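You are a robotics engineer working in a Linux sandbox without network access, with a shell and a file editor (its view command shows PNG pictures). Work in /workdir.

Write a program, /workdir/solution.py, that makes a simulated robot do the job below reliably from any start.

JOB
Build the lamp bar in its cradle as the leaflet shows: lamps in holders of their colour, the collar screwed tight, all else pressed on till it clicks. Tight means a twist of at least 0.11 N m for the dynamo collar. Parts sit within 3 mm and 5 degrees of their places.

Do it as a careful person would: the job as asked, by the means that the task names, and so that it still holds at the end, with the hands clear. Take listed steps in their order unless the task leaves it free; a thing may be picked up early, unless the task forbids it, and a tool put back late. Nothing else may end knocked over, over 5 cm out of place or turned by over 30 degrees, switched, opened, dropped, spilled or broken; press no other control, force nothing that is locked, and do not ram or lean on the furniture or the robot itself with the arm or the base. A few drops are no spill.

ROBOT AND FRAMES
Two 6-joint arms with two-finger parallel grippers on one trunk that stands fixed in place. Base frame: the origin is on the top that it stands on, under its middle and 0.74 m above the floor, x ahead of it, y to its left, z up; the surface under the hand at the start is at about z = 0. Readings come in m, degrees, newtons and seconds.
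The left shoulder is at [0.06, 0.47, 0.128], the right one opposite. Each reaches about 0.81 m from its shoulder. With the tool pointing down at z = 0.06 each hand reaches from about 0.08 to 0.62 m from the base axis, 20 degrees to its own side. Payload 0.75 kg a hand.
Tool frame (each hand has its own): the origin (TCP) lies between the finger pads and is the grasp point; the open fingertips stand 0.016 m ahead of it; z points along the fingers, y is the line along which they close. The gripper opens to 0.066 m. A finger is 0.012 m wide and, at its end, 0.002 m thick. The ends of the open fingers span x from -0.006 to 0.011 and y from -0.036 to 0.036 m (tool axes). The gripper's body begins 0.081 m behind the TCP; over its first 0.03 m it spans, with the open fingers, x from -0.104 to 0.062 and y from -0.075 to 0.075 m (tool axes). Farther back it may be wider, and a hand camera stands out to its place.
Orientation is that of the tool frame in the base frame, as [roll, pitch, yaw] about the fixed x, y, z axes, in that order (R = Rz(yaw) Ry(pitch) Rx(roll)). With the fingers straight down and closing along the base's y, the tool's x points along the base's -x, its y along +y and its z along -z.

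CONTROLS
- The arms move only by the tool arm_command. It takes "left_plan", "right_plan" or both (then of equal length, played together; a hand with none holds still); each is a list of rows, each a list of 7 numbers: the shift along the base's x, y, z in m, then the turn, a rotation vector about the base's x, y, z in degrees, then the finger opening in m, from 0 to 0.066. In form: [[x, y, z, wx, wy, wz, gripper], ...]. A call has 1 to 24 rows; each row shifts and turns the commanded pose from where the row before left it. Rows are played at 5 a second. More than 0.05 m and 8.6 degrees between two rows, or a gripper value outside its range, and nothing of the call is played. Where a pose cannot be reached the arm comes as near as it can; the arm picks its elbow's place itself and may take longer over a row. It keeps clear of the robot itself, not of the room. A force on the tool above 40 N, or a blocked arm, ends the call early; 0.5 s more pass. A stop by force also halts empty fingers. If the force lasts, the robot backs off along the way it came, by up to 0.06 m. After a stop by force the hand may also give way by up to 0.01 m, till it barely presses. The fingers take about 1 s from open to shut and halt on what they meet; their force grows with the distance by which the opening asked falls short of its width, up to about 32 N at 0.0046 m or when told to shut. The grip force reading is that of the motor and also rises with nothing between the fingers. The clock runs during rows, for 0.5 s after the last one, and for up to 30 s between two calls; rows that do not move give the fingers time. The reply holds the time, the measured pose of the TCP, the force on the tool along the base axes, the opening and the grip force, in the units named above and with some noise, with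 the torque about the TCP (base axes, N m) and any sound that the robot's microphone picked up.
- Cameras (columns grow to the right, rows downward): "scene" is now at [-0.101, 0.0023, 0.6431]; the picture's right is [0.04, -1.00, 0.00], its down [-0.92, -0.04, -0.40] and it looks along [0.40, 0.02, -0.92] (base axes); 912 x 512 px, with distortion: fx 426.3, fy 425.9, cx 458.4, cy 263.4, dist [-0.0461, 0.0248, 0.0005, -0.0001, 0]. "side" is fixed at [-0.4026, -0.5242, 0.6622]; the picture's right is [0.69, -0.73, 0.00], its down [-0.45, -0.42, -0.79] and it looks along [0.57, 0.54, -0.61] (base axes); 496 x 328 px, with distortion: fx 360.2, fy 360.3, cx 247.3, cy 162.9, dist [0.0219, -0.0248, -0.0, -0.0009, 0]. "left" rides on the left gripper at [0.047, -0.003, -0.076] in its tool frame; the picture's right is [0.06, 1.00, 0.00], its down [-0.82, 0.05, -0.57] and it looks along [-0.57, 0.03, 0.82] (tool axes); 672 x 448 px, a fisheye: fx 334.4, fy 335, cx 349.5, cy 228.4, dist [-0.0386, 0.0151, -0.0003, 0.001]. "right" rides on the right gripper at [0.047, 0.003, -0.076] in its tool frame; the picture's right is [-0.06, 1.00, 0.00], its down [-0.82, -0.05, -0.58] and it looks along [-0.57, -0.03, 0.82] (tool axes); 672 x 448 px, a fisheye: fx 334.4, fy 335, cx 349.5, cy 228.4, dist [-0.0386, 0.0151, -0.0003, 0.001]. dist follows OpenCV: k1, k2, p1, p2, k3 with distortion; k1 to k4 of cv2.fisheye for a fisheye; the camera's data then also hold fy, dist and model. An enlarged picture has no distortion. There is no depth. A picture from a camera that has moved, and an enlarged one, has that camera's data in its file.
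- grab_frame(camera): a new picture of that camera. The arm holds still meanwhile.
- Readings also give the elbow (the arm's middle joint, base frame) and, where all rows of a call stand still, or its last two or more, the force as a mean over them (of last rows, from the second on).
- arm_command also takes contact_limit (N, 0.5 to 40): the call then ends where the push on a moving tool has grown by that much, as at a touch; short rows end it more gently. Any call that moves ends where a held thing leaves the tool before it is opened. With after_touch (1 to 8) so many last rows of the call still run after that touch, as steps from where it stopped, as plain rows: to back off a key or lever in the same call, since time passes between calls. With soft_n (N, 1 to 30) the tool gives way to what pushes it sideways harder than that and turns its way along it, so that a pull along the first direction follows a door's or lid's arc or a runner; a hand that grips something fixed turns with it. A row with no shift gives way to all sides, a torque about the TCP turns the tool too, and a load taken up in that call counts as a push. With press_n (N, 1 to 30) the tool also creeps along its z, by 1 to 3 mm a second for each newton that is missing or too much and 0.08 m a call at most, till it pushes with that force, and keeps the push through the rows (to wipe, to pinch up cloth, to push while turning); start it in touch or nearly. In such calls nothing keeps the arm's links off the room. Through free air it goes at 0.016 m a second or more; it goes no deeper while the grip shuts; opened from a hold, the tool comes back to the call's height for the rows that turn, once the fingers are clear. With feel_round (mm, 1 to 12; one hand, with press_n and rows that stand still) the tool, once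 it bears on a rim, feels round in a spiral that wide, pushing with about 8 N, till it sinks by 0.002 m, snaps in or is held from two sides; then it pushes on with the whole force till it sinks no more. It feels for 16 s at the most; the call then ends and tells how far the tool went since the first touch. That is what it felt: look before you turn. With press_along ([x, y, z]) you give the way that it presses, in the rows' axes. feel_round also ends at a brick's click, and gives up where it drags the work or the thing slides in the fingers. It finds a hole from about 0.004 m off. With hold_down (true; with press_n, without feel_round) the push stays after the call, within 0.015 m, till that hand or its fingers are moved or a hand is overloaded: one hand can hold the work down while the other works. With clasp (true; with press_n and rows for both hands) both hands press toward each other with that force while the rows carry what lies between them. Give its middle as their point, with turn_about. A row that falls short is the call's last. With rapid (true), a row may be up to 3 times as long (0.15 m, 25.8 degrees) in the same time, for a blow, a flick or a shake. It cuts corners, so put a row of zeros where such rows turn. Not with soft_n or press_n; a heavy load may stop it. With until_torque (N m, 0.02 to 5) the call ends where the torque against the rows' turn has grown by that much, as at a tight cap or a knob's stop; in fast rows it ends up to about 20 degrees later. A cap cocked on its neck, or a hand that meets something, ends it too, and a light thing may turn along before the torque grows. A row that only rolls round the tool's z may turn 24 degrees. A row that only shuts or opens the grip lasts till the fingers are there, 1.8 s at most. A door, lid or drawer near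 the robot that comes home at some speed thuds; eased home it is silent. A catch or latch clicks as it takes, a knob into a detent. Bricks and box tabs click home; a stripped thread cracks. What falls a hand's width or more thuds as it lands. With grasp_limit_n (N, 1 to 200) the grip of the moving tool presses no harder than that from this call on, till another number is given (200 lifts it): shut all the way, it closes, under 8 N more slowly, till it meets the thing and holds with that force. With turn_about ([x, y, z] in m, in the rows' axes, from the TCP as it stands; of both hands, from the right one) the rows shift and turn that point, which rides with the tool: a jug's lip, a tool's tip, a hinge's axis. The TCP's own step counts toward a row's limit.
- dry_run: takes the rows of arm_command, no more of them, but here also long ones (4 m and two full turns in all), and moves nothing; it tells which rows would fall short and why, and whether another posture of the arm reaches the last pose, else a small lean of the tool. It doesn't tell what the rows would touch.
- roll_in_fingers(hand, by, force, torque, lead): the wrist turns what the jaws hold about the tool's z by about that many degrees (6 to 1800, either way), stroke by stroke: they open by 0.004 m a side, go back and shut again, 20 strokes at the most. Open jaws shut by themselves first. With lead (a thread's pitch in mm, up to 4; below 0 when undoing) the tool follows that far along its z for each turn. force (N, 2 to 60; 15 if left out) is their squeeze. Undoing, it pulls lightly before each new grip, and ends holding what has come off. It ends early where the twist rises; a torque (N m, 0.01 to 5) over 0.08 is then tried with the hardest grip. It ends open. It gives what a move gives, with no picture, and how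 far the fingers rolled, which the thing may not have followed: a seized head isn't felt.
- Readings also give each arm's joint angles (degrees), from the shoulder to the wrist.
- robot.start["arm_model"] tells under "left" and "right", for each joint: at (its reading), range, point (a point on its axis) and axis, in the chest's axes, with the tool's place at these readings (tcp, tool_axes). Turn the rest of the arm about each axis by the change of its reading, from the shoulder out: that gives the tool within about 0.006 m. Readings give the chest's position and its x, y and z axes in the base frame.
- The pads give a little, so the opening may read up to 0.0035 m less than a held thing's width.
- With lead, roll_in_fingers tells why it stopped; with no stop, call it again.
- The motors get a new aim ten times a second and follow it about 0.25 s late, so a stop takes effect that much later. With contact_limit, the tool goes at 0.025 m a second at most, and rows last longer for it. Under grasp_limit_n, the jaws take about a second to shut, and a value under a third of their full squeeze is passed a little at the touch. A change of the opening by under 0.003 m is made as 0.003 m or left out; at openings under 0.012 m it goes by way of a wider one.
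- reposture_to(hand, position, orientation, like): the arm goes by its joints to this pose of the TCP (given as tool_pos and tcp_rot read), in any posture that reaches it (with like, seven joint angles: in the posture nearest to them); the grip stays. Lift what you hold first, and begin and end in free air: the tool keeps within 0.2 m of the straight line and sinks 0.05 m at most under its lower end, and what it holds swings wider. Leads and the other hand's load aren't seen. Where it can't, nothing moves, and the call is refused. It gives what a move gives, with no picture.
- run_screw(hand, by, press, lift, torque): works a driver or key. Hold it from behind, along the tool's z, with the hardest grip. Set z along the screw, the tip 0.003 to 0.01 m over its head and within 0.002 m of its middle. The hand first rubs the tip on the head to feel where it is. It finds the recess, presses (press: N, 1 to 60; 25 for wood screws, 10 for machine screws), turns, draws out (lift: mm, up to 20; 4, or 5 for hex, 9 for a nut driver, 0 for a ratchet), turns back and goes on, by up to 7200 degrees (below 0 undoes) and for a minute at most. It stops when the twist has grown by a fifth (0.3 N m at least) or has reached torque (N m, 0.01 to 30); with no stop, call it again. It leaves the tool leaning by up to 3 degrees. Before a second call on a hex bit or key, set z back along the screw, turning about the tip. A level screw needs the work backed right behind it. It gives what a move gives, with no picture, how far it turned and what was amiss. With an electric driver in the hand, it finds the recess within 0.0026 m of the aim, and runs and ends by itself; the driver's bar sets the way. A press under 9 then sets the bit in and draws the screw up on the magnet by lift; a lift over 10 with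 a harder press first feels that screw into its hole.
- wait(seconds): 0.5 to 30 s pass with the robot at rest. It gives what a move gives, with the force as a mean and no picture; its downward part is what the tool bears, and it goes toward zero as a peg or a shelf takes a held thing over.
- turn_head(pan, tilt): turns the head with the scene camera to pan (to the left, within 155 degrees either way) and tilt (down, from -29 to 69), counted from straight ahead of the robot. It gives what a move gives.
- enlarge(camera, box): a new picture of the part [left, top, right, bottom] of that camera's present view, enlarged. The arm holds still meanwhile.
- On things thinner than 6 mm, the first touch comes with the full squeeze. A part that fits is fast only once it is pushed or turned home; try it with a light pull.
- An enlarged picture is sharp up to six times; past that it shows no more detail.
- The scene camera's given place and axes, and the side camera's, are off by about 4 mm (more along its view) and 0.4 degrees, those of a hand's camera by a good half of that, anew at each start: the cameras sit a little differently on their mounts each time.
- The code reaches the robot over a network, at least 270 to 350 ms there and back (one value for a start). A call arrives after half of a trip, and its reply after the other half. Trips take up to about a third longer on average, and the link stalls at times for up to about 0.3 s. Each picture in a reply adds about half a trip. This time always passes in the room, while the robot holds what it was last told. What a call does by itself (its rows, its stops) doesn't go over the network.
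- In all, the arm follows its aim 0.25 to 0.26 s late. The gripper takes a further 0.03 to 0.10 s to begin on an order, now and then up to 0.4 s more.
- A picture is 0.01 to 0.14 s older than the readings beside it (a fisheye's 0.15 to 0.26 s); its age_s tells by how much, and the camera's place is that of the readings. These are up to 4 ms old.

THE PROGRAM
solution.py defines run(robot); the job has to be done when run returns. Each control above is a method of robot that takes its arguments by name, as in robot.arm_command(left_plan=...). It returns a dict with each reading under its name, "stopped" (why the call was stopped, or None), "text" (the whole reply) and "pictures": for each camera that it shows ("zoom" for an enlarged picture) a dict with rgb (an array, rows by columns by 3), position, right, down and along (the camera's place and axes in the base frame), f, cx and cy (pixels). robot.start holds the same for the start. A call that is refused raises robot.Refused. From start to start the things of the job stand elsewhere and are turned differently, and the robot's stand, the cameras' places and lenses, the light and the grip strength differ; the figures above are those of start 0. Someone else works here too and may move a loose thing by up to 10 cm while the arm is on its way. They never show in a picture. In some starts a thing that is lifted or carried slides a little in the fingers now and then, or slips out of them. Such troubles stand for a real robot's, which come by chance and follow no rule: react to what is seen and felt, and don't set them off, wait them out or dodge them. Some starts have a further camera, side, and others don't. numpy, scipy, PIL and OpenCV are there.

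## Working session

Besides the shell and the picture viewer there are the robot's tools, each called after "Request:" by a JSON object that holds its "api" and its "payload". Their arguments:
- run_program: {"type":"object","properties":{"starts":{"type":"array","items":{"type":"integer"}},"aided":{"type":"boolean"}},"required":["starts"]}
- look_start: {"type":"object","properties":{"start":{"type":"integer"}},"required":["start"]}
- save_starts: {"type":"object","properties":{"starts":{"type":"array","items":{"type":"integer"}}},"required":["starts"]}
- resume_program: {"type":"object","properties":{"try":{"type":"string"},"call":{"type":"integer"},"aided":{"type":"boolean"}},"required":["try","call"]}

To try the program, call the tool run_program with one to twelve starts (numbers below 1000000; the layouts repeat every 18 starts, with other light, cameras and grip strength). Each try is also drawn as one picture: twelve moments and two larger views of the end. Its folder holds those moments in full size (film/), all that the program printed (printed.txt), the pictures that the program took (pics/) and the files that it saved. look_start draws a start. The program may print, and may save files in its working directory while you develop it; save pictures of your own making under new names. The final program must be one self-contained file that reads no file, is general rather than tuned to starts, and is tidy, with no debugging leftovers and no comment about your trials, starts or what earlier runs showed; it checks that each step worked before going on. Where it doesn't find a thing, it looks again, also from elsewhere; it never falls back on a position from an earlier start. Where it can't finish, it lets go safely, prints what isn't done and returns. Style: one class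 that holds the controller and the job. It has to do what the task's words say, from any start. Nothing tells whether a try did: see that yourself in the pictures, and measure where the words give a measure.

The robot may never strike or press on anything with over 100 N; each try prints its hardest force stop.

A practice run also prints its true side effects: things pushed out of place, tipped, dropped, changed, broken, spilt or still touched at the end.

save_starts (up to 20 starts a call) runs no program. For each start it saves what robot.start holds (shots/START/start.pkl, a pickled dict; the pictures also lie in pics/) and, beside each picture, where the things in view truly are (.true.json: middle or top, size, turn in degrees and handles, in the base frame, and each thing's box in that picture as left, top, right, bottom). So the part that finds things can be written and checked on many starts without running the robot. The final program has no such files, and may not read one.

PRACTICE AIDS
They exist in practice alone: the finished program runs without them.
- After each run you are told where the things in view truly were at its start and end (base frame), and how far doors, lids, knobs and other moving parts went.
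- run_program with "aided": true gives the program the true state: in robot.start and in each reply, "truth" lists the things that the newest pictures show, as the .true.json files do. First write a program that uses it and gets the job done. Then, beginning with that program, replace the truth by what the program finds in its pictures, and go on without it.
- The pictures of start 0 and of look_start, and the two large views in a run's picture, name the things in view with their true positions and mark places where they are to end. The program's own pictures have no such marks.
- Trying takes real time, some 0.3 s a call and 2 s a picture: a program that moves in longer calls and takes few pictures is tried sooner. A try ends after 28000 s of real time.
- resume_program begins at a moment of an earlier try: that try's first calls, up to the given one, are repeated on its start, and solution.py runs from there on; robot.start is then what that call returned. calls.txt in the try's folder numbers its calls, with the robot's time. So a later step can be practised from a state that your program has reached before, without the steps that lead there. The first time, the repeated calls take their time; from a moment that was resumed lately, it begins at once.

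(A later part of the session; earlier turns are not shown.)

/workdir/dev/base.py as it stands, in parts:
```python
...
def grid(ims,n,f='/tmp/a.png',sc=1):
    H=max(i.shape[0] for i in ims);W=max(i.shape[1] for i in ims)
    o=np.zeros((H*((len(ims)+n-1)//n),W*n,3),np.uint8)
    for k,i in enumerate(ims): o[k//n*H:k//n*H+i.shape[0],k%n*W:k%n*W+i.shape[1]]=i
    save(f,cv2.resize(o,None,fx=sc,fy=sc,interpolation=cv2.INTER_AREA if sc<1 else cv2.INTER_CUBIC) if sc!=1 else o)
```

Request:
{"api": "run_program", "payload": {"starts": [0,1,2,3,4,5,6,7,8,9,10,11]}}

```text
start 0: the program ran to its end; ended at 13 s after 19 calls; force stops 0; side effects: none; picture: runs/007_start0/film.png
truly, at the start (base frame, m): dynamo middle [0.286, -0.333, 0.012], turned -116.0 degrees; dynamo collar middle [0.322, -0.232, 0.021], turned 105.0 degrees; blinker block middle [0.218, -0.125, 0.012], turned 50.0 degrees; red lamp middle [0.377, -0.019, 0.007], turned -158.0 degrees; green lamp middle [0.383, 0.028, 0.007], turned -51.0 degrees; yellow lamp middle [0.305, 0.321, 0.013], turned 18.0 degrees; yellow lamp middle [0.379, 0.221, 0.007], turned 155.0 degrees; green lamp middle [0.319, 0.383, 0.007], turned -101.0 degrees; red lamp middle [0.239, 0.114, 0.007], turned -145.0 degrees; lamp lens middle [0.378, 0.094, 0.012], turned -107.0 degrees; lamp lens middle [0.144, 0.267, 0.012], turned 90.0 degrees; lamp lens middle [0.239, 0.441, 0.012], turned -38.0 degrees; lamp lens middle [0.256, 0.374, 0.012], turned -89.0 degrees; lamp lens middle [0.368, 0.437, 0.012], turned -124.0 degrees; lamp lens middle [0.23, 0.203, 0.012], turned 125.0 degrees; propeller middle [0.047, -0.3, 0.008], turned -71.0 degrees
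truly, at the end (base frame, m): dynamo middle [0.286, -0.333, 0.012], turned -116.0 degrees; dynamo collar middle [0.322, -0.232, 0.021], turned 105.0 degrees; blinker block middle [0.218, -0.125, 0.012], turned 50.0 degrees; red lamp middle [0.377, -0.019, 0.007], turned -158.0 degrees; green lamp middle [0.383, 0.028, 0.007], turned -51.0 degrees; yellow lamp middle [0.305, 0.321, 0.013], turned 18.0 degrees; yellow lamp middle [0.379, 0.221, 0.007], turned 155.0 degrees; green lamp middle [0.319, 0.383, 0.007], turned -101.0 degrees; red lamp middle [0.239, 0.114, 0.007], turned -145.0 degrees; lamp lens middle [0.378, 0.094, 0.012], turned -107.0 degrees; lamp lens middle [0.144, 0.267, 0.012], turned 90.0 degrees; lamp lens middle [0.239, 0.441, 0.012], turned -38.0 degrees; lamp lens middle [0.256, 0.374, 0.012], turned -89.0 degrees; lamp lens middle [0.368, 0.437, 0.012], turned -124.0 degrees; lamp lens middle [0.23, 0.203, 0.012], turned 125.0 degrees; propeller middle [0.047, -0.3, 0.008], turned -71.0 degrees
[4 4] [0.3714, 0.4429, 0.2919] None 34.10105276107788

start 1: the program ran to its end; ended at 14 s after 19 calls; force stops 0; side effects: none; picture: runs/007_start1/film.png
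truly, at the start (base frame, m): dynamo middle [0.306, -0.232, 0.012], turned -177.0 degrees; dynamo collar middle [0.503, -0.215, 0.021], turned -159.0 degrees; blinker block middle [0.365, -0.398, 0.007], turned -11.0 degrees; red lamp middle [0.349, 0.367, 0.007], turned 80.0 degrees; green lamp middle [0.336, 0.118, 0.007], turned -111.0 degrees; yellow lamp middle [0.31, 0.305, 0.007], turned -173.0 degrees; yellow lamp middle [0.463, 0.016, 0.007], turned 68.0 degrees; green lamp middle [0.498, 0.165, 0.007], turned 53.0 degrees; red lamp middle [0.255, 0.278, 0.007], turned 153.0 degrees; lamp lens middle [0.341, 0.178, 0.013], turned -171.0 degrees; lamp lens middle [0.46, 0.434, 0.012], turned 120.0 degrees; lamp lens middle [0.432, 0.134, 0.018], turned -65.0 degrees; lamp lens middle [0.471, -0.128, 0.012], turned 30.0 degrees; lamp lens middle [0.225, 0.408, 0.012], turned -82.0 degrees; lamp lens middle [0.479, -0.04, 0.012], turned -107.0 degrees; propeller middle [0.291, -0.37, 0.008], turned 151.0 degrees
truly, at the end (base frame, m): dynamo middle [0.306, -0.232, 0.012], turned -177.0 degrees; dynamo collar middle [0.503, -0.215, 0.021], turned -159.0 degrees; blinker block middle [0.365, -0.398, 0.007], turned -11.0 degrees; red lamp middle [0.349, 0.367, 0.007], turned 80.0 degrees; green lamp middle [0.336, 0.118, 0.007], turned -111.0 degrees; yellow lamp middle [0.31, 0.305, 0.007], turned -173.0 degrees; yellow lamp middle [0.463, 0.016, 0.007], turned 68.0 degrees; green lamp middle [0.498, 0.165, 0.007], turned 53.0 degrees; red lamp middle [0.255, 0.278, 0.007], turned 153.0 degrees; lamp lens middle [0.341, 0.178, 0.013], turned -171.0 degrees; lamp lens middle [0.46, 0.434, 0.012], turned 120.0 degrees; lamp lens middle [0.432, 0.134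, 0.018], turned -65.0 degrees; lamp lens middle [0.471, -0.128, 0.012], turned 30.0 degrees; lamp lens middle [0.225, 0.408, 0.012], turned -82.0 degrees; lamp lens middle [0.479, -0.04, 0.012], turned -107.0 degrees; propeller middle [0.291, -0.37, 0.008], turned 151.0 degrees
[4 4] [0.3704, 0.4424, 0.2899] None 30.810452938079834

start 2: the program ran to its end; ended at 14 s after 19 calls; force stops 0; side effects: none; picture: runs/007_start2/film.png
truly, at the start (base frame, m): dynamo middle [0.294, -0.191, 0.012], turned -38.0 degrees; dynamo collar middle [0.471, -0.228, 0.021], turned 57.0 degrees; blinker block middle [0.313, -0.261, 0.007], turned 104.0 degrees; red lamp middle [0.488, 0.235, 0.007], turned -144.0 degrees; green lamp middle [0.227, 0.278, 0.007], turned -72.0 degrees; yellow lamp middle [0.475, 0.085, 0.007], turned -16.0 degrees; yellow lamp middle [0.204, 0.058, 0.007], turned -60.0 degrees; green lamp middle [0.451, 0.411, 0.007], turned -108.0 degrees; red lamp middle [0.373, 0.362, 0.007], turned 76.0 degrees; lamp lens middle [0.217, 0.351, 0.012], turned 91.0 degrees; lamp lens middle [0.199, 0.185, 0.012], turned -53.0 degrees; lamp lens middle [0.409, 0.279, 0.018], turned 142.0 degrees; lamp lens middle [0.535, 0.299, 0.012], turned -110.0 degrees; lamp lens middle [0.328, 0.114, 0.012], turned 173.0 degrees; lamp lens middle [0.465, -0.009, 0.012], turned 73.0 degrees; propeller middle [0.296, -0.342, 0.008], turned 17.0 degrees
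truly, at the end (base frame, m): dynamo middle [0.294, -0.191, 0.012], turned -38.0 degrees; dynamo collar middle [0.471, -0.228, 0.021], turned 57.0 degrees; blinker block middle [0.313, -0.261, 0.007], turned 104.0 degrees; red lamp middle [0.488, 0.235, 0.007], turned -144.0 degrees; green lamp middle [0.227, 0.278, 0.007], turned -72.0 degrees; yellow lamp middle [0.475, 0.085, 0.007], turned -16.0 degrees; yellow lamp middle [0.204, 0.058, 0.007], turned -60.0 degrees; green lamp middle [0.451, 0.411, 0.007], turned -108.0 degrees; red lamp middle [0.373, 0.362, 0.007], turned 76.0 degrees; lamp lens middle [0.217, 0.351, 0.012], turned 91.0 degrees; lamp lens middle [0.199, 0.185, 0.012], turned -53.0 degrees; lamp lens middle [0.409, 0.279, 0.018], turned 142.0 degrees; lamp lens middle [0.535, 0.299, 0.012], turned -110.0 degrees; lamp lens middle [0.328, 0.114, 0.012], turned 173.0 degrees; lamp lens middle [0.465, -0.009, 0.012], turned 73.0 degrees; propeller middle [0.296, -0.342, 0.008], turned 17.0 degrees
[4 4] [0.3717, 0.4402, 0.2901] None 32.8072247505188

start 3: the program ran to its end; ended at 13 s after 19 calls; force stops 0; side effects: none; picture: runs/007_start3/film.png
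truly, at the start (base frame, m): dynamo middle [0.166, -0.176, 0.012], turned -5.0 degrees; dynamo collar middle [0.354, -0.111, 0.027], turned 144.0 degrees; blinker block middle [0.442, -0.216, 0.007], turned 25.0 degrees; red lamp middle [0.419, 0.297, 0.013], turned -65.0 degrees; green lamp middle [0.475, 0.362, 0.007], turned -104.0 degrees; yellow lamp middle [0.199, -0.033, 0.007], turned 27.0 degrees; yellow lamp middle [0.207, 0.293, 0.007], turned 162.0 degrees; green lamp middle [0.479, 0.166, 0.007], turned -76.0 degrees; red lamp middle [0.271, 0.319, 0.007], turned -121.0 degrees; lamp lens middle [0.331, 0.147, 0.012], turned -18.0 degrees; lamp lens middle [0.223, 0.387, 0.012], turned 14.0 degrees; lamp lens middle [0.332, 0.293, 0.012], turned -180.0 degrees; lamp lens middle [0.506, 0.275, 0.012], turned 21.0 degrees; lamp lens middle [0.396, 0.043, 0.013], turned -83.0 degrees; lamp lens middle [0.47, 0.0, 0.012], turned 41.0 degrees; propeller middle [0.227, -0.314, 0.008], turned -87.0 degrees
truly, at the end (base frame, m): dynamo middle [0.166, -0.176, 0.012], turned -5.0 degrees; dynamo collar middle [0.354, -0.111, 0.027], turned 144.0 degrees; blinker block middle [0.442, -0.216, 0.007], turned 25.0 degrees; red lamp middle [0.419, 0.297, 0.013], turned -65.0 degrees; green lamp middle [0.475, 0.362, 0.007], turned -104.0 degrees; yellow lamp middle [0.199, -0.033, 0.007], turned 27.0 degrees; yellow lamp middle [0.207, 0.293, 0.007], turned 162.0 degrees; green lamp middle [0.479, 0.166, 0.007], turned -76.0 degrees; red lamp middle [0.271, 0.319, 0.007], turned -121.0 degrees; lamp lens middle [0.331, 0.147, 0.012], turned -18.0 degrees; lamp lens middle [0.223, 0.387, 0.012], turned 14.0 degrees; lamp lens middle [0.332, 0.293, 0.012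], turned -180.0 degrees; lamp lens middle [0.506, 0.275, 0.012], turned 21.0 degrees; lamp lens middle [0.396, 0.043, 0.013], turned -83.0 degrees; lamp lens middle [0.47, 0.0, 0.012], turned 41.0 degrees; propeller middle [0.227, -0.314, 0.008], turned -87.0 degrees
[4 4] [0.3709, 0.443, 0.2886] None 31.258480548858643

start 4: the program ran to its end; ended at 10 s after 12 calls; force stops 0; side effects: none; picture: runs/007_start4/film.png
truly, at the start (base frame, m): dynamo middle [0.228, -0.049, 0.012], turned -159.0 degrees; dynamo collar middle [0.341, -0.136, 0.021], turned -62.0 degrees; blinker block middle [0.222, -0.381, 0.007], turned 121.0 degrees; red lamp middle [0.358, -0.068, 0.007], turned 15.0 degrees; green lamp middle [0.4, 0.321, 0.007], turned -59.0 degrees; yellow lamp middle [0.235, 0.138, 0.007], turned -47.0 degrees; yellow lamp middle [0.369, 0.184, 0.007], turned -131.0 degrees; green lamp middle [0.138, 0.282, 0.007], turned -79.0 degrees; red lamp middle [0.383, 0.114, 0.007], turned -5.0 degrees; lamp lens middle [0.348, 0.244, 0.018], turned 12.0 degrees; lamp lens middle [0.074, 0.161, 0.012], turned 118.0 degrees; lamp lens middle [0.431, 0.377, 0.012], turned 150.0 degrees; lamp lens middle [0.307, 0.057, 0.015], turned -137.0 degrees; lamp lens middle [0.224, 0.189, 0.012], turned 75.0 degrees; lamp lens middle [0.353, -0.228, 0.012], turned -174.0 degrees; propeller middle [0.226, -0.344, 0.008], turned -82.0 degrees
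truly, at the end (base frame, m): dynamo middle [0.228, -0.049, 0.012], turned -159.0 degrees; dynamo collar middle [0.341, -0.136, 0.021], turned -62.0 degrees; blinker block middle [0.222, -0.381, 0.007], turned 121.0 degrees; red lamp middle [0.358, -0.068, 0.007], turned 15.0 degrees; green lamp middle [0.4, 0.321, 0.007], turned -59.0 degrees; yellow lamp middle [0.235, 0.138, 0.007], turned -47.0 degrees; yellow lamp middle [0.369, 0.184, 0.007], turned -131.0 degrees; green lamp middle [0.138, 0.282, 0.007], turned -79.0 degrees; red lamp middle [0.383, 0.114, 0.007], turned -5.0 degrees; lamp lens middle [0.348, 0.244, 0.018], turned 12.0 degrees; lamp lens middle [0.074, 0.161, 0.012], turned 118.0 degrees; lamp lens middle [0.431, 0.377, 0.012], turned 150.0 degrees; lamp lens middle [0.307, 0.057, 0.015], turned -137.0 degrees; lamp lens middle [0.224, 0.189, 0.012], turned 75.0 degrees; lamp lens middle [0.353, -0.228, 0.012], turned -174.0 degrees; propeller middle [0.226, -0.344, 0.008], turned -82.0 degrees
[3 3] [0.3711, 0.4415, 0.2912] None 17.76258945465088

start 5: the program ran to its end; ended at 13 s after 19 calls; force stops 0; side effects: none; picture: runs/007_start5/film.png
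truly, at the start (base frame, m): dynamo middle [0.37, 0.06, 0.012], turned 73.0 degrees; dynamo collar middle [0.438, -0.164, 0.024], turned 157.0 degrees; blinker block middle [0.335, -0.113, 0.009], turned 89.0 degrees; red lamp middle [0.348, 0.355, 0.007], turned 29.0 degrees; green lamp middle [0.326, 0.112, 0.007], turned 121.0 degrees; yellow lamp middle [0.482, 0.103, 0.007], turned -54.0 degrees; yellow lamp middle [0.4, 0.119, 0.013], turned -32.0 degrees; green lamp middle [0.563, 0.303, 0.007], turned 20.0 degrees; red lamp middle [0.292, 0.359, 0.007], turned 9.0 degrees; lamp lens middle [0.191, -0.032, 0.012], turned -138.0 degrees; lamp lens middle [0.208, 0.156, 0.012], turned 98.0 degrees; lamp lens middle [0.473, 0.363, 0.012], turned -18.0 degrees; lamp lens middle [0.468, 0.033, 0.012], turned -115.0 degrees; lamp lens middle [0.476, 0.167, 0.012], turned -96.0 degrees; lamp lens middle [0.324, 0.196, 0.012], turned 87.0 degrees; propeller middle [0.25, -0.358, 0.008], turned -100.0 degrees
truly, at the end (base frame, m): dynamo middle [0.37, 0.06, 0.012], turned 73.0 degrees; dynamo collar middle [0.438, -0.164, 0.024], turned 157.0 degrees; blinker block middle [0.335, -0.113, 0.009], turned 89.0 degrees; red lamp middle [0.348, 0.355, 0.007], turned 29.0 degrees; green lamp middle [0.326, 0.112, 0.007], turned 121.0 degrees; yellow lamp middle [0.482, 0.103, 0.007], turned -54.0 degrees; yellow lamp middle [0.4, 0.119, 0.013], turned -32.0 degrees; green lamp middle [0.563, 0.303, 0.007], turned 20.0 degrees; red lamp middle [0.292, 0.359, 0.007], turned 9.0 degrees; lamp lens middle [0.191, -0.032, 0.012], turned -138.0 degrees; lamp lens middle [0.208, 0.156, 0.012], turned 98.0 degrees; lamp lens middle [0.473, 0.363, 0.012], turned -18.0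 degrees; lamp lens middle [0.468, 0.033, 0.012], turned -115.0 degrees; lamp lens middle [0.476, 0.167, 0.012], turned -96.0 degrees; lamp lens middle [0.324, 0.196, 0.012], turned 87.0 degrees; propeller middle [0.25, -0.358, 0.008], turned -100.0 degrees
[4 4] [0.3715, 0.4404, 0.2899] None 28.808087825775146

start 6: the program ran to its end; ended at 10 s after 12 calls; force stops 0; side effects: none; picture: runs/007_start6/film.png
truly, at the start (base frame, m): dynamo middle [0.298, -0.121, 0.012], turned -91.0 degrees; dynamo collar middle [0.315, -0.043, 0.021], turned -93.0 degrees; blinker block middle [0.19, -0.257, 0.007], turned 90.0 degrees; red lamp middle [0.335, 0.024, 0.007], turned -162.0 degrees; green lamp middle [0.205, 0.357, 0.007], turned 167.0 degrees; yellow lamp middle [0.328, 0.153, 0.007], turned -135.0 degrees; yellow lamp middle [0.116, 0.331, 0.007], turned -15.0 degrees; green lamp middle [0.322, 0.326, 0.007], turned -166.0 degrees; red lamp middle [0.103, 0.224, 0.007], turned 126.0 degrees; lamp lens middle [0.165, 0.236, 0.012], turned 164.0 degrees; lamp lens middle [0.029, 0.309, 0.012], turned -59.0 degrees; lamp lens middle [0.168, 0.198, 0.013], turned 140.0 degrees; lamp lens middle [0.174, 0.111, 0.012], turned 140.0 degrees; lamp lens middle [0.418, 0.283, 0.012], turned -61.0 degrees; lamp lens middle [0.285, 0.255, 0.018], turned -76.0 degrees; propeller middle [0.308, -0.344, 0.008], turned -113.0 degrees
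truly, at the end (base frame, m): dynamo middle [0.298, -0.121, 0.012], turned -91.0 degrees; dynamo collar middle [0.315, -0.043, 0.021], turned -93.0 degrees; blinker block middle [0.19, -0.257, 0.007], turned 90.0 degrees; red lamp middle [0.335, 0.024, 0.007], turned -162.0 degrees; green lamp middle [0.205, 0.357, 0.007], turned 167.0 degrees; yellow lamp middle [0.328, 0.153, 0.007], turned -135.0 degrees; yellow lamp middle [0.116, 0.331, 0.007], turned -15.0 degrees; green lamp middle [0.322, 0.326, 0.007], turned -166.0 degrees; red lamp middle [0.103, 0.224, 0.007], turned 126.0 degrees; lamp lens middle [0.165, 0.236, 0.012], turned 164.0 degrees; lamp lens middle [0.029, 0.309, 0.012], turned -59.0 degrees; lamp lens middle [0.168, 0.198, 0.013], turned 140.0 degrees; lamp lens middle [0.174, 0.111, 0.012], turned 140.0 degrees; lamp lens middle [0.418, 0.283, 0.012], turned -61.0 degrees; lamp lens middle [0.285, 0.255, 0.018], turned -76.0 degrees; propeller middle [0.308, -0.344, 0.008], turned -113.0 degrees
[3 3] [0.37, 0.4429, 0.2906] None 16.971168756484985

start 7: the program ran to its end; ended at 15 s after 19 calls; force stops 0; side effects: none; picture: runs/007_start7/film.png
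truly, at the start (base frame, m): dynamo middle [0.461, -0.148, 0.012], turned 136.0 degrees; dynamo collar middle [0.303, -0.226, 0.021], turned 2.0 degrees; blinker block middle [0.4, -0.218, 0.007], turned 53.0 degrees; red lamp middle [0.436, 0.295, 0.013], turned 137.0 degrees; green lamp middle [0.406, 0.238, 0.013], turned 152.0 degrees; yellow lamp middle [0.186, -0.213, 0.007], turned -14.0 degrees; yellow lamp middle [0.323, 0.121, 0.007], turned -41.0 degrees; green lamp middle [0.463, -0.003, 0.007], turned -152.0 degrees; red lamp middle [0.476, 0.184, 0.007], turned 109.0 degrees; lamp lens middle [0.321, 0.088, 0.012], turned -84.0 degrees; lamp lens middle [0.298, 0.327, 0.012], turned -17.0 degrees; lamp lens middle [0.321, 0.265, 0.012], turned 110.0 degrees; lamp lens middle [0.332, 0.393, 0.012], turned -114.0 degrees; lamp lens middle [0.507, 0.251, 0.013], turned 179.0 degrees; lamp lens middle [0.483, 0.364, 0.012], turned -162.0 degrees; propeller middle [0.221, -0.377, 0.008], turned 45.0 degrees
truly, at the end (base frame, m): dynamo middle [0.461, -0.148, 0.012], turned 136.0 degrees; dynamo collar middle [0.303, -0.226, 0.021], turned 2.0 degrees; blinker block middle [0.4, -0.218, 0.007], turned 53.0 degrees; red lamp middle [0.436, 0.295, 0.013], turned 137.0 degrees; green lamp middle [0.406, 0.238, 0.013], turned 152.0 degrees; yellow lamp middle [0.186, -0.213, 0.007], turned -14.0 degrees; yellow lamp middle [0.323, 0.121, 0.007], turned -41.0 degrees; green lamp middle [0.463, -0.003, 0.007], turned -152.0 degrees; red lamp middle [0.476, 0.184, 0.007], turned 109.0 degrees; lamp lens middle [0.321, 0.088, 0.012], turned -84.0 degrees; lamp lens middle [0.298, 0.327, 0.012], turned -17.0 degrees; lamp lens middle [0.321, 0.265, 0.012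], turned 110.0 degrees; lamp lens middle [0.332, 0.393, 0.012], turned -114.0 degrees; lamp lens middle [0.507, 0.251, 0.013], turned 179.0 degrees; lamp lens middle [0.483, 0.364, 0.012], turned -162.0 degrees; propeller middle [0.221, -0.377, 0.008], turned 45.0 degrees
[4 4] [0.3708, 0.4414, 0.2903] None 27.70837163925171

start 8: the program ran to its end; ended at 14 s after 19 calls; force stops 0; side effects: none; picture: runs/007_start8/film.png
truly, at the start (base frame, m): dynamo middle [0.178, -0.064, 0.012], turned -105.0 degrees; dynamo collar middle [0.185, -0.17, 0.025], turned 149.0 degrees; blinker block middle [0.194, -0.259, 0.007], turned -61.0 degrees; red lamp middle [0.171, 0.196, 0.007], turned -116.0 degrees; green lamp middle [0.038, 0.202, 0.007], turned 30.0 degrees; yellow lamp middle [0.283, 0.311, 0.007], turned 116.0 degrees; yellow lamp middle [0.07, 0.29, 0.007], turned 95.0 degrees; green lamp middle [0.314, -0.132, 0.007], turned 34.0 degrees; red lamp middle [0.193, 0.011, 0.007], turned 92.0 degrees; lamp lens middle [0.334, 0.103, 0.012], turned -112.0 degrees; lamp lens middle [0.33, 0.164, 0.012], turned -53.0 degrees; lamp lens middle [0.295, 0.215, 0.018], turned 5.0 degrees; lamp lens middle [0.117, 0.208, 0.012], turned -115.0 degrees; lamp lens middle [0.318, -0.002, 0.012], turned -123.0 degrees; lamp lens middle [0.231, 0.352, 0.012], turned -180.0 degrees; propeller middle [0.279, -0.439, 0.008], turned 80.0 degrees
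truly, at the end (base frame, m): dynamo middle [0.178, -0.064, 0.012], turned -105.0 degrees; dynamo collar middle [0.185, -0.17, 0.025], turned 149.0 degrees; blinker block middle [0.194, -0.259, 0.007], turned -61.0 degrees; red lamp middle [0.171, 0.196, 0.007], turned -116.0 degrees; green lamp middle [0.038, 0.202, 0.007], turned 30.0 degrees; yellow lamp middle [0.283, 0.311, 0.007], turned 116.0 degrees; yellow lamp middle [0.07, 0.29, 0.007], turned 95.0 degrees; green lamp middle [0.314, -0.132, 0.007], turned 34.0 degrees; red lamp middle [0.193, 0.011, 0.007], turned 92.0 degrees; lamp lens middle [0.334, 0.103, 0.012], turned -112.0 degrees; lamp lens middle [0.33, 0.164, 0.012], turned -53.0 degrees; lamp lens middle [0.295, 0.215, 0.018], turned 5.0 degrees; lamp lens middle [0.117, 0.208, 0.012], turned -115.0 degrees; lamp lens middle [0.318, -0.002, 0.012], turned -123.0 degrees; lamp lens middle [0.231, 0.352, 0.012], turned -180.0 degrees; propeller middle [0.279, -0.439, 0.008], turned 80.0 degrees
[4 4] [0.3708, 0.4398, 0.2895] None 25.48795199394226

start 9: the program ran to its end; ended at 14 s after 19 calls; force stops 0; side effects: none; picture: runs/007_start9/film.png
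truly, at the start (base frame, m): dynamo middle [0.445, -0.008, 0.012], turned -11.0 degrees; dynamo collar middle [0.429, -0.158, 0.026], turned -65.0 degrees; blinker block middle [0.399, -0.314, 0.007], turned 117.0 degrees; red lamp middle [0.421, 0.328, 0.013], turned -158.0 degrees; green lamp middle [0.226, 0.324, 0.007], turned 157.0 degrees; yellow lamp middle [0.29, 0.345, 0.007], turned -45.0 degrees; yellow lamp middle [0.398, 0.23, 0.013], turned 151.0 degrees; green lamp middle [0.429, 0.152, 0.013], turned 106.0 degrees; red lamp middle [0.376, 0.469, 0.007], turned 78.0 degrees; lamp lens middle [0.272, 0.257, 0.012], turned 46.0 degrees; lamp lens middle [0.481, 0.188, 0.012], turned -17.0 degrees; lamp lens middle [0.543, 0.287, 0.012], turned 32.0 degrees; lamp lens middle [0.196, 0.218, 0.012], turned -119.0 degrees; lamp lens middle [0.509, 0.395, 0.012], turned 82.0 degrees; lamp lens middle [0.367, 0.387, 0.012], turned -36.0 degrees; propeller middle [0.202, -0.321, 0.008], turned 134.0 degrees
truly, at the end (base frame, m): dynamo middle [0.445, -0.008, 0.012], turned -11.0 degrees; dynamo collar middle [0.429, -0.158, 0.026], turned -65.0 degrees; blinker block middle [0.399, -0.314, 0.007], turned 117.0 degrees; red lamp middle [0.421, 0.328, 0.013], turned -158.0 degrees; green lamp middle [0.226, 0.324, 0.007], turned 157.0 degrees; yellow lamp middle [0.29, 0.345, 0.007], turned -45.0 degrees; yellow lamp middle [0.398, 0.23, 0.013], turned 151.0 degrees; green lamp middle [0.429, 0.152, 0.013], turned 106.0 degrees; red lamp middle [0.376, 0.469, 0.007], turned 78.0 degrees; lamp lens middle [0.272, 0.257, 0.012], turned 46.0 degrees; lamp lens middle [0.481, 0.188, 0.012], turned -17.0 degrees; lamp lens middle [0.543, 0.287, 0.012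], turned 32.0 degrees; lamp lens middle [0.196, 0.218, 0.012], turned -119.0 degrees; lamp lens middle [0.509, 0.395, 0.012], turned 82.0 degrees; lamp lens middle [0.367, 0.387, 0.012], turned -36.0 degrees; propeller middle [0.202, -0.321, 0.008], turned 134.0 degrees
[4 4] [0.3706, 0.4431, 0.2879] None 26.164416074752808

start 10: the program ran to its end; ended at 14 s after 19 calls; force stops 0; side effects: none; picture: runs/007_start10/film.png
truly, at the start (base frame, m): dynamo middle [0.396, -0.137, 0.012], turned -44.0 degrees; dynamo collar middle [0.42, -0.058, 0.021], turned -84.0 degrees; blinker block middle [0.411, -0.294, 0.007], turned 72.0 degrees; red lamp middle [0.425, 0.245, 0.007], turned 166.0 degrees; green lamp middle [0.268, 0.306, 0.007], turned -175.0 degrees; yellow lamp middle [0.433, 0.188, 0.007], turned 92.0 degrees; yellow lamp middle [0.262, 0.398, 0.007], turned -173.0 degrees; green lamp middle [0.495, 0.262, 0.007], turned 138.0 degrees; red lamp middle [0.351, 0.12, 0.013], turned 2.0 degrees; lamp lens middle [0.397, 0.306, 0.012], turned 107.0 degrees; lamp lens middle [0.434, 0.08, 0.012], turned -78.0 degrees; lamp lens middle [0.28, 0.03, 0.012], turned 132.0 degrees; lamp lens middle [0.373, 0.377, 0.012], turned 144.0 degrees; lamp lens middle [0.361, 0.029, 0.018], turned -108.0 degrees; lamp lens middle [0.211, 0.249, 0.012], turned 130.0 degrees; propeller middle [0.23, -0.417, 0.008], turned -155.0 degrees
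truly, at the end (base frame, m): dynamo middle [0.396, -0.137, 0.012], turned -44.0 degrees; dynamo collar middle [0.42, -0.058, 0.021], turned -84.0 degrees; blinker block middle [0.411, -0.294, 0.007], turned 72.0 degrees; red lamp middle [0.425, 0.245, 0.007], turned 166.0 degrees; green lamp middle [0.268, 0.306, 0.007], turned -175.0 degrees; yellow lamp middle [0.433, 0.188, 0.007], turned 92.0 degrees; yellow lamp middle [0.262, 0.398, 0.007], turned -173.0 degrees; green lamp middle [0.495, 0.262, 0.007], turned 138.0 degrees; red lamp middle [0.351, 0.12, 0.013], turned 2.0 degrees; lamp lens middle [0.397, 0.306, 0.012], turned 107.0 degrees; lamp lens middle [0.434, 0.08, 0.012], turned -78.0 degrees; lamp lens middle [0.28, 0.03, 0.012], turned 132.0 degrees; lamp lens middle [0.373, 0.377, 0.012], turned 144.0 degrees; lamp lens middle [0.361, 0.029, 0.018], turned -108.0 degrees; lamp lens middle [0.211, 0.249, 0.012], turned 130.0 degrees; propeller middle [0.23, -0.417, 0.008], turned -155.0 degrees
[4 4] [0.3702, 0.4401, 0.2867] None 32.18961262702942

start 11: the program ran to its end; ended at 11 s after 15 calls; force stops 0; side effects: none; picture: runs/007_start11/film.png
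truly, at the start (base frame, m): dynamo middle [0.318, 0.281, 0.012], turned 53.0 degrees; dynamo collar middle [0.395, -0.119, 0.027], turned 6.0 degrees; blinker block middle [0.283, -0.26, 0.007], turned 95.0 degrees; red lamp middle [0.463, 0.037, 0.007], turned -145.0 degrees; green lamp middle [0.187, 0.29, 0.007], turned 154.0 degrees; yellow lamp middle [0.229, 0.354, 0.007], turned 1.0 degrees; yellow lamp middle [0.336, 0.226, 0.007], turned -127.0 degrees; green lamp middle [0.468, -0.131, 0.007], turned 57.0 degrees; red lamp middle [0.247, 0.279, 0.007], turned 169.0 degrees; lamp lens middle [0.487, 0.317, 0.012], turned 79.0 degrees; lamp lens middle [0.276, 0.403, 0.012], turned -91.0 degrees; lamp lens middle [0.42, 0.091, 0.018], turned 104.0 degrees; lamp lens middle [0.555, 0.336, 0.012], turned -53.0 degrees; lamp lens middle [0.475, 0.386, 0.012], turned 50.0 degrees; lamp lens middle [0.2, 0.081, 0.012], turned 49.0 degrees; propeller middle [0.336, -0.438, 0.008], turned -45.0 degrees
truly, at the end (base frame, m): dynamo middle [0.318, 0.281, 0.012], turned 53.0 degrees; dynamo collar middle [0.395, -0.119, 0.027], turned 6.0 degrees; blinker block middle [0.283, -0.26, 0.007], turned 95.0 degrees; red lamp middle [0.463, 0.037, 0.007], turned -145.0 degrees; green lamp middle [0.187, 0.29, 0.007], turned 154.0 degrees; yellow lamp middle [0.229, 0.354, 0.007], turned 1.0 degrees; yellow lamp middle [0.336, 0.226, 0.007], turned -127.0 degrees; green lamp middle [0.468, -0.131, 0.007], turned 57.0 degrees; red lamp middle [0.247, 0.279, 0.007], turned 169.0 degrees; lamp lens middle [0.487, 0.317, 0.012], turned 79.0 degrees; lamp lens middle [0.276, 0.403, 0.012], turned -91.0 degrees; lamp lens middle [0.42, 0.091, 0.018], turned 104.0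 degrees; lamp lens middle [0.555, 0.336, 0.012], turned -53.0 degrees; lamp lens middle [0.475, 0.386, 0.012], turned 50.0 degrees; lamp lens middle [0.2, 0.081, 0.012], turned 49.0 degrees; propeller middle [0.336, -0.438, 0.008], turned -45.0 degrees
[3 4] [0.3698, 0.4417, 0.2871] None 20.322412252426147
```

Request:
{"api": "run_program", "payload": {"starts": [12,13,14,15,16,17]}}

```text
start 12: the program ran to its end; ended at 14 s after 19 calls; force stops 0; side effects: none; picture: runs/008_start12/film.png
truly, at the start (base frame, m): dynamo middle [0.319, -0.111, 0.012], turned 7.0 degrees; dynamo collar middle [0.463, -0.199, 0.027], turned 101.0 degrees; blinker block middle [0.419, -0.334, 0.007], turned -113.0 degrees; red lamp middle [0.326, 0.147, 0.007], turned -107.0 degrees; green lamp middle [0.496, 0.324, 0.007], turned 153.0 degrees; yellow lamp middle [0.145, 0.288, 0.007], turned 138.0 degrees; yellow lamp middle [0.521, 0.266, 0.007], turned -22.0 degrees; green lamp middle [0.289, 0.278, 0.007], turned 111.0 degrees; red lamp middle [0.414, 0.04, 0.007], turned -175.0 degrees; lamp lens middle [0.422, 0.241, 0.018], turned 129.0 degrees; lamp lens middle [0.285, 0.412, 0.012], turned -89.0 degrees; lamp lens middle [0.478, 0.158, 0.012], turned -160.0 degrees; lamp lens middle [0.343, 0.046, 0.012], turned 177.0 degrees; lamp lens middle [0.33, 0.214, 0.012], turned 92.0 degrees; lamp lens middle [0.232, 0.311, 0.012], turned -105.0 degrees; propeller middle [0.191, -0.286, 0.008], turned 53.0 degrees
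truly, at the end (base frame, m): dynamo middle [0.319, -0.111, 0.012], turned 7.0 degrees; dynamo collar middle [0.463, -0.199, 0.027], turned 101.0 degrees; blinker block middle [0.419, -0.334, 0.007], turned -113.0 degrees; red lamp middle [0.326, 0.147, 0.007], turned -107.0 degrees; green lamp middle [0.496, 0.324, 0.007], turned 153.0 degrees; yellow lamp middle [0.145, 0.288, 0.007], turned 138.0 degrees; yellow lamp middle [0.521, 0.266, 0.007], turned -22.0 degrees; green lamp middle [0.289, 0.278, 0.007], turned 111.0 degrees; red lamp middle [0.414, 0.04, 0.007], turned -175.0 degrees; lamp lens middle [0.422, 0.241, 0.018], turned 129.0 degrees; lamp lens middle [0.285, 0.412, 0.012], turned -89.0 degrees; lamp lens middle [0.478, 0.158, 0.012], turned -160.0 degrees; lamp lens middle [0.343, 0.046, 0.012], turned 177.0 degrees; lamp lens middle [0.33, 0.214, 0.012], turned 92.0 degrees; lamp lens middle [0.232, 0.311, 0.012], turned -105.0 degrees; propeller middle [0.191, -0.286, 0.008], turned 53.0 degrees
[4 4] [0.3701, 0.4427, 0.2886] None 25.114256620407104

start 13: the program ran to its end; ended at 12 s after 19 calls; force stops 0; side effects: none; picture: runs/008_start13/film.png
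truly, at the start (base frame, m): dynamo middle [0.316, -0.302, 0.012], turned -46.0 degrees; dynamo collar middle [0.279, -0.215, 0.025], turned 163.0 degrees; blinker block middle [0.365, -0.389, 0.007], turned 28.0 degrees; red lamp middle [0.293, 0.143, 0.008], turned -136.0 degrees; green lamp middle [0.431, 0.032, 0.007], turned -59.0 degrees; yellow lamp middle [0.431, -0.085, 0.007], turned -85.0 degrees; yellow lamp middle [0.376, 0.133, 0.013], turned -135.0 degrees; green lamp middle [0.473, 0.301, 0.007], turned 41.0 degrees; red lamp middle [0.298, 0.007, 0.007], turned -155.0 degrees; lamp lens middle [0.356, 0.046, 0.018], turned -148.0 degrees; lamp lens middle [0.284, 0.208, 0.015], turned -165.0 degrees; lamp lens middle [0.393, 0.327, 0.012], turned 12.0 degrees; lamp lens middle [0.238, 0.299, 0.012], turned 74.0 degrees; lamp lens middle [0.166, 0.228, 0.012], turned -4.0 degrees; lamp lens middle [0.43, 0.205, 0.012], turned 164.0 degrees; propeller middle [0.093, -0.239, 0.008], turned -52.0 degrees
truly, at the end (base frame, m): dynamo middle [0.316, -0.302, 0.012], turned -46.0 degrees; dynamo collar middle [0.279, -0.215, 0.025], turned 163.0 degrees; blinker block middle [0.365, -0.389, 0.007], turned 28.0 degrees; red lamp middle [0.293, 0.143, 0.008], turned -136.0 degrees; green lamp middle [0.431, 0.032, 0.007], turned -59.0 degrees; yellow lamp middle [0.431, -0.085, 0.007], turned -85.0 degrees; yellow lamp middle [0.376, 0.133, 0.013], turned -135.0 degrees; green lamp middle [0.473, 0.301, 0.007], turned 41.0 degrees; red lamp middle [0.298, 0.007, 0.007], turned -155.0 degrees; lamp lens middle [0.356, 0.046, 0.018], turned -148.0 degrees; lamp lens middle [0.284, 0.208, 0.015], turned -165.0 degrees; lamp lens middle [0.393, 0.327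, 0.012], turned 12.0 degrees; lamp lens middle [0.238, 0.299, 0.012], turned 74.0 degrees; lamp lens middle [0.166, 0.228, 0.012], turned -4.0 degrees; lamp lens middle [0.43, 0.205, 0.012], turned 164.0 degrees; propeller middle [0.093, -0.239, 0.008], turned -52.0 degrees
[4 4] [0.3707, 0.4419, 0.2905] None 21.29300570487976

start 14: the program ran to its end; ended at 13 s after 19 calls; force stops 0; side effects: none; picture: runs/008_start14/film.png
truly, at the start (base frame, m): dynamo middle [0.328, 0.012, 0.012], turned 163.0 degrees; dynamo collar middle [0.154, -0.154, 0.021], turned -147.0 degrees; blinker block middle [0.434, -0.289, 0.007], turned 113.0 degrees; red lamp middle [0.247, 0.378, 0.007], turned -68.0 degrees; green lamp middle [0.238, 0.28, 0.007], turned 80.0 degrees; yellow lamp middle [0.473, 0.074, 0.007], turned -122.0 degrees; yellow lamp middle [0.457, 0.415, 0.007], turned 151.0 degrees; green lamp middle [0.535, 0.306, 0.007], turned 26.0 degrees; red lamp middle [0.446, 0.365, 0.007], turned -114.0 degrees; lamp lens middle [0.48, 0.262, 0.012], turned 7.0 degrees; lamp lens middle [0.495, 0.154, 0.013], turned 164.0 degrees; lamp lens middle [0.184, 0.21, 0.012], turned 17.0 degrees; lamp lens middle [0.433, 0.122, 0.018], turned -165.0 degrees; lamp lens middle [0.323, 0.226, 0.015], turned 5.0 degrees; lamp lens middle [0.476, 0.009, 0.012], turned 74.0 degrees; propeller middle [0.198, -0.321, 0.008], turned -40.0 degrees
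truly, at the end (base frame, m): dynamo middle [0.328, 0.012, 0.012], turned 163.0 degrees; dynamo collar middle [0.154, -0.154, 0.021], turned -147.0 degrees; blinker block middle [0.434, -0.289, 0.007], turned 113.0 degrees; red lamp middle [0.247, 0.378, 0.007], turned -68.0 degrees; green lamp middle [0.238, 0.28, 0.007], turned 80.0 degrees; yellow lamp middle [0.473, 0.074, 0.007], turned -122.0 degrees; yellow lamp middle [0.457, 0.415, 0.007], turned 151.0 degrees; green lamp middle [0.535, 0.306, 0.007], turned 26.0 degrees; red lamp middle [0.446, 0.365, 0.007], turned -114.0 degrees; lamp lens middle [0.48, 0.262, 0.012], turned 7.0 degrees; lamp lens middle [0.495, 0.154, 0.013], turned 164.0 degrees; lamp lens middle [0.184, 0.21, 0.012], turned 17.0 degrees; lamp lens middle [0.433, 0.122, 0.018], turned -165.0 degrees; lamp lens middle [0.323, 0.226, 0.015], turned 5.0 degrees; lamp lens middle [0.476, 0.009, 0.012], turned 74.0 degrees; propeller middle [0.198, -0.321, 0.008], turned -40.0 degrees
[4 4] [0.3694, 0.441, 0.2875] None 23.25088357925415

start 15: the program ran to its end; ended at 14 s after 19 calls; force stops 0; side effects: none; picture: runs/008_start15/film.png
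truly, at the start (base frame, m): dynamo middle [0.142, -0.258, 0.012], turned 89.0 degrees; dynamo collar middle [0.352, -0.256, 0.025], turned 23.0 degrees; blinker block middle [0.194, -0.355, 0.007], turned -168.0 degrees; red lamp middle [0.325, 0.34, 0.007], turned 146.0 degrees; green lamp middle [0.543, 0.245, 0.007], turned -159.0 degrees; yellow lamp middle [0.424, -0.132, 0.007], turned -102.0 degrees; yellow lamp middle [0.277, -0.012, 0.007], turned -81.0 degrees; green lamp middle [0.352, 0.169, 0.013], turned -89.0 degrees; red lamp middle [0.248, 0.233, 0.007], turned -102.0 degrees; lamp lens middle [0.406, -0.035, 0.012], turned 42.0 degrees; lamp lens middle [0.263, 0.318, 0.012], turned 124.0 degrees; lamp lens middle [0.431, 0.139, 0.012], turned -107.0 degrees; lamp lens middle [0.416, -0.274, 0.012], turned -80.0 degrees; lamp lens middle [0.393, 0.253, 0.018], turned -18.0 degrees; lamp lens middle [0.424, 0.042, 0.013], turned 0.0 degrees; propeller middle [0.221, -0.4, 0.008], turned 24.0 degrees
truly, at the end (base frame, m): dynamo middle [0.142, -0.258, 0.012], turned 89.0 degrees; dynamo collar middle [0.352, -0.256, 0.025], turned 23.0 degrees; blinker block middle [0.194, -0.355, 0.007], turned -168.0 degrees; red lamp middle [0.325, 0.34, 0.007], turned 146.0 degrees; green lamp middle [0.543, 0.245, 0.007], turned -159.0 degrees; yellow lamp middle [0.424, -0.132, 0.007], turned -102.0 degrees; yellow lamp middle [0.277, -0.012, 0.007], turned -81.0 degrees; green lamp middle [0.352, 0.169, 0.013], turned -89.0 degrees; red lamp middle [0.248, 0.233, 0.007], turned -102.0 degrees; lamp lens middle [0.406, -0.035, 0.012], turned 42.0 degrees; lamp lens middle [0.263, 0.318, 0.012], turned 124.0 degrees; lamp lens middle [0.431, 0.139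, 0.012], turned -107.0 degrees; lamp lens middle [0.416, -0.274, 0.012], turned -80.0 degrees; lamp lens middle [0.393, 0.253, 0.018], turned -18.0 degrees; lamp lens middle [0.424, 0.042, 0.013], turned 0.0 degrees; propeller middle [0.221, -0.4, 0.008], turned 24.0 degrees
[4 4] [0.3727, 0.4423, 0.2951] None 25.563835859298706

start 16: the program ran to its end; ended at 13 s after 19 calls; force stops 0; side effects: none; picture: runs/008_start16/film.png
truly, at the start (base frame, m): dynamo middle [0.334, -0.34, 0.012], turned -35.0 degrees; dynamo collar middle [0.424, -0.147, 0.021], turned -162.0 degrees; blinker block middle [0.397, -0.198, 0.007], turned 92.0 degrees; red lamp middle [0.267, 0.071, 0.007], turned 2.0 degrees; green lamp middle [0.157, 0.301, 0.007], turned 176.0 degrees; yellow lamp middle [0.503, 0.304, 0.007], turned -159.0 degrees; yellow lamp middle [0.269, 0.163, 0.007], turned 71.0 degrees; green lamp middle [0.423, -0.096, 0.007], turned 16.0 degrees; red lamp middle [0.247, 0.228, 0.007], turned -71.0 degrees; lamp lens middle [0.402, 0.299, 0.012], turned 89.0 degrees; lamp lens middle [0.39, 0.13, 0.018], turned 43.0 degrees; lamp lens middle [0.278, 0.126, 0.012], turned -91.0 degrees; lamp lens middle [0.256, 0.379, 0.012], turned 28.0 degrees; lamp lens middle [0.343, 0.37, 0.012], turned -146.0 degrees; lamp lens middle [0.273, 0.014, 0.012], turned -163.0 degrees; propeller middle [0.08, -0.181, 0.008], turned -155.0 degrees
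truly, at the end (base frame, m): dynamo middle [0.334, -0.34, 0.012], turned -35.0 degrees; dynamo collar middle [0.424, -0.147, 0.021], turned -162.0 degrees; blinker block middle [0.397, -0.198, 0.007], turned 92.0 degrees; red lamp middle [0.267, 0.071, 0.007], turned 2.0 degrees; green lamp middle [0.157, 0.301, 0.007], turned 176.0 degrees; yellow lamp middle [0.503, 0.304, 0.007], turned -159.0 degrees; yellow lamp middle [0.269, 0.163, 0.007], turned 71.0 degrees; green lamp middle [0.423, -0.096, 0.007], turned 16.0 degrees; red lamp middle [0.247, 0.228, 0.007], turned -71.0 degrees; lamp lens middle [0.402, 0.299, 0.012], turned 89.0 degrees; lamp lens middle [0.39, 0.13, 0.018], turned 43.0 degrees; lamp lens middle [0.278, 0.126, 0.012], turned -91.0 degrees; lamp lens middle [0.256, 0.379, 0.012], turned 28.0 degrees; lamp lens middle [0.343, 0.37, 0.012], turned -146.0 degrees; lamp lens middle [0.273, 0.014, 0.012], turned -163.0 degrees; propeller middle [0.08, -0.181, 0.008], turned -155.0 degrees
[4 4] [0.3703, 0.4421, 0.291] None 23.94204616546631

start 17: the program ran to its end; ended at 15 s after 19 calls; force stops 0; side effects: none; picture: runs/008_start17/film.png
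truly, at the start (base frame, m): dynamo middle [0.327, 0.06, 0.012], turned 72.0 degrees; dynamo collar middle [0.415, -0.219, 0.021], turned -177.0 degrees; blinker block middle [0.153, -0.241, 0.007], turned -144.0 degrees; red lamp middle [0.308, 0.269, 0.013], turned -177.0 degrees; green lamp middle [0.18, 0.384, 0.007], turned -80.0 degrees; yellow lamp middle [0.241, 0.303, 0.008], turned 113.0 degrees; yellow lamp middle [0.234, 0.071, 0.007], turned -87.0 degrees; green lamp middle [0.36, 0.395, 0.007], turned -32.0 degrees; red lamp middle [0.382, 0.082, 0.007], turned -6.0 degrees; lamp lens middle [0.309, 0.187, 0.018], turned -105.0 degrees; lamp lens middle [0.175, 0.278, 0.012], turned 34.0 degrees; lamp lens middle [0.375, 0.2, 0.012], turned -28.0 degrees; lamp lens middle [0.394, 0.288, 0.012], turned -125.0 degrees; lamp lens middle [0.181, 0.334, 0.012], turned 21.0 degrees; lamp lens middle [0.23, 0.194, 0.012], turned -140.0 degrees; propeller middle [0.223, -0.325, 0.008], turned -41.0 degrees
truly, at the end (base frame, m): dynamo middle [0.327, 0.06, 0.012], turned 72.0 degrees; dynamo collar middle [0.415, -0.219, 0.021], turned -177.0 degrees; blinker block middle [0.153, -0.241, 0.007], turned -144.0 degrees; red lamp middle [0.308, 0.269, 0.013], turned -177.0 degrees; green lamp middle [0.18, 0.384, 0.007], turned -80.0 degrees; yellow lamp middle [0.241, 0.303, 0.008], turned 113.0 degrees; yellow lamp middle [0.234, 0.071, 0.007], turned -87.0 degrees; green lamp middle [0.36, 0.395, 0.007], turned -32.0 degrees; red lamp middle [0.382, 0.082, 0.007], turned -6.0 degrees; lamp lens middle [0.309, 0.187, 0.018], turned -105.0 degrees; lamp lens middle [0.175, 0.278, 0.012], turned 34.0 degrees; lamp lens middle [0.375, 0.2, 0.012], turned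 -28.0 degrees; lamp lens middle [0.394, 0.288, 0.012], turned -125.0 degrees; lamp lens middle [0.181, 0.334, 0.012], turned 21.0 degrees; lamp lens middle [0.23, 0.194, 0.012], turned -140.0 degrees; propeller middle [0.223, -0.325, 0.008], turned -41.0 degrees
[4 4] [0.3733, 0.4413, 0.2898] None 22.688119888305664
```

```bash
cd /workdir; ls runs/008_start12 runs/008_start12/pics | head -30; cat runs/008_start12/pics/003_scene.json; cat runs/008_start12/pics/004_zoom.json; cd dev; python -c "
from base import *
import glob
grid([cv2.imread(glob.glob(f'../runs/00[78]_start{s}/pics/003_scene.png')[0])[...,::-1] for s in (1,4,8,11,14,17)],2)
"
```

```text
runs/008_start12:
calls.txt
film
film.png
pics
printed.txt
solution.py

runs/008_start12/pics:
000_left.json
000_left.png
000_right.json
000_right.png
000_scene.json
000_scene.png
000_side.json
000_side.png
003_scene.json
003_scene.png
004_zoom.json
004_zoom.png
005_zoom.json
005_zoom.png
006_zoom.json
006_zoom.png
007_zoom.json
007_zoom.png
008_zoom.json
008_zoom.png
009_zoom.json
{"position": [-0.0963, -0.0001, 0.6471], "right": [-0.0016, -1.0, 0.0], "down": [-0.891, 0.0014, -0.454], "along": [0.454, -0.0007, -0.891], "f": 431.2, "cx": 458.4, "cy": 263.4, "fy": 430.7, "dist": [-0.0461, 0.0248, 0.0005, -0.0001, 0], "model": "radial", "age_s": 0.032}{"position": [-0.0963, -0.0001, 0.6471], "right": [-0.0016, -1.0, 0.0], "down": [-0.891, 0.0014, -0.454], "along": [0.454, -0.0007, -0.891], "f": 2161.3, "cx": 1629.6, "cy": 889.4, "age_s": 0.043}
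```

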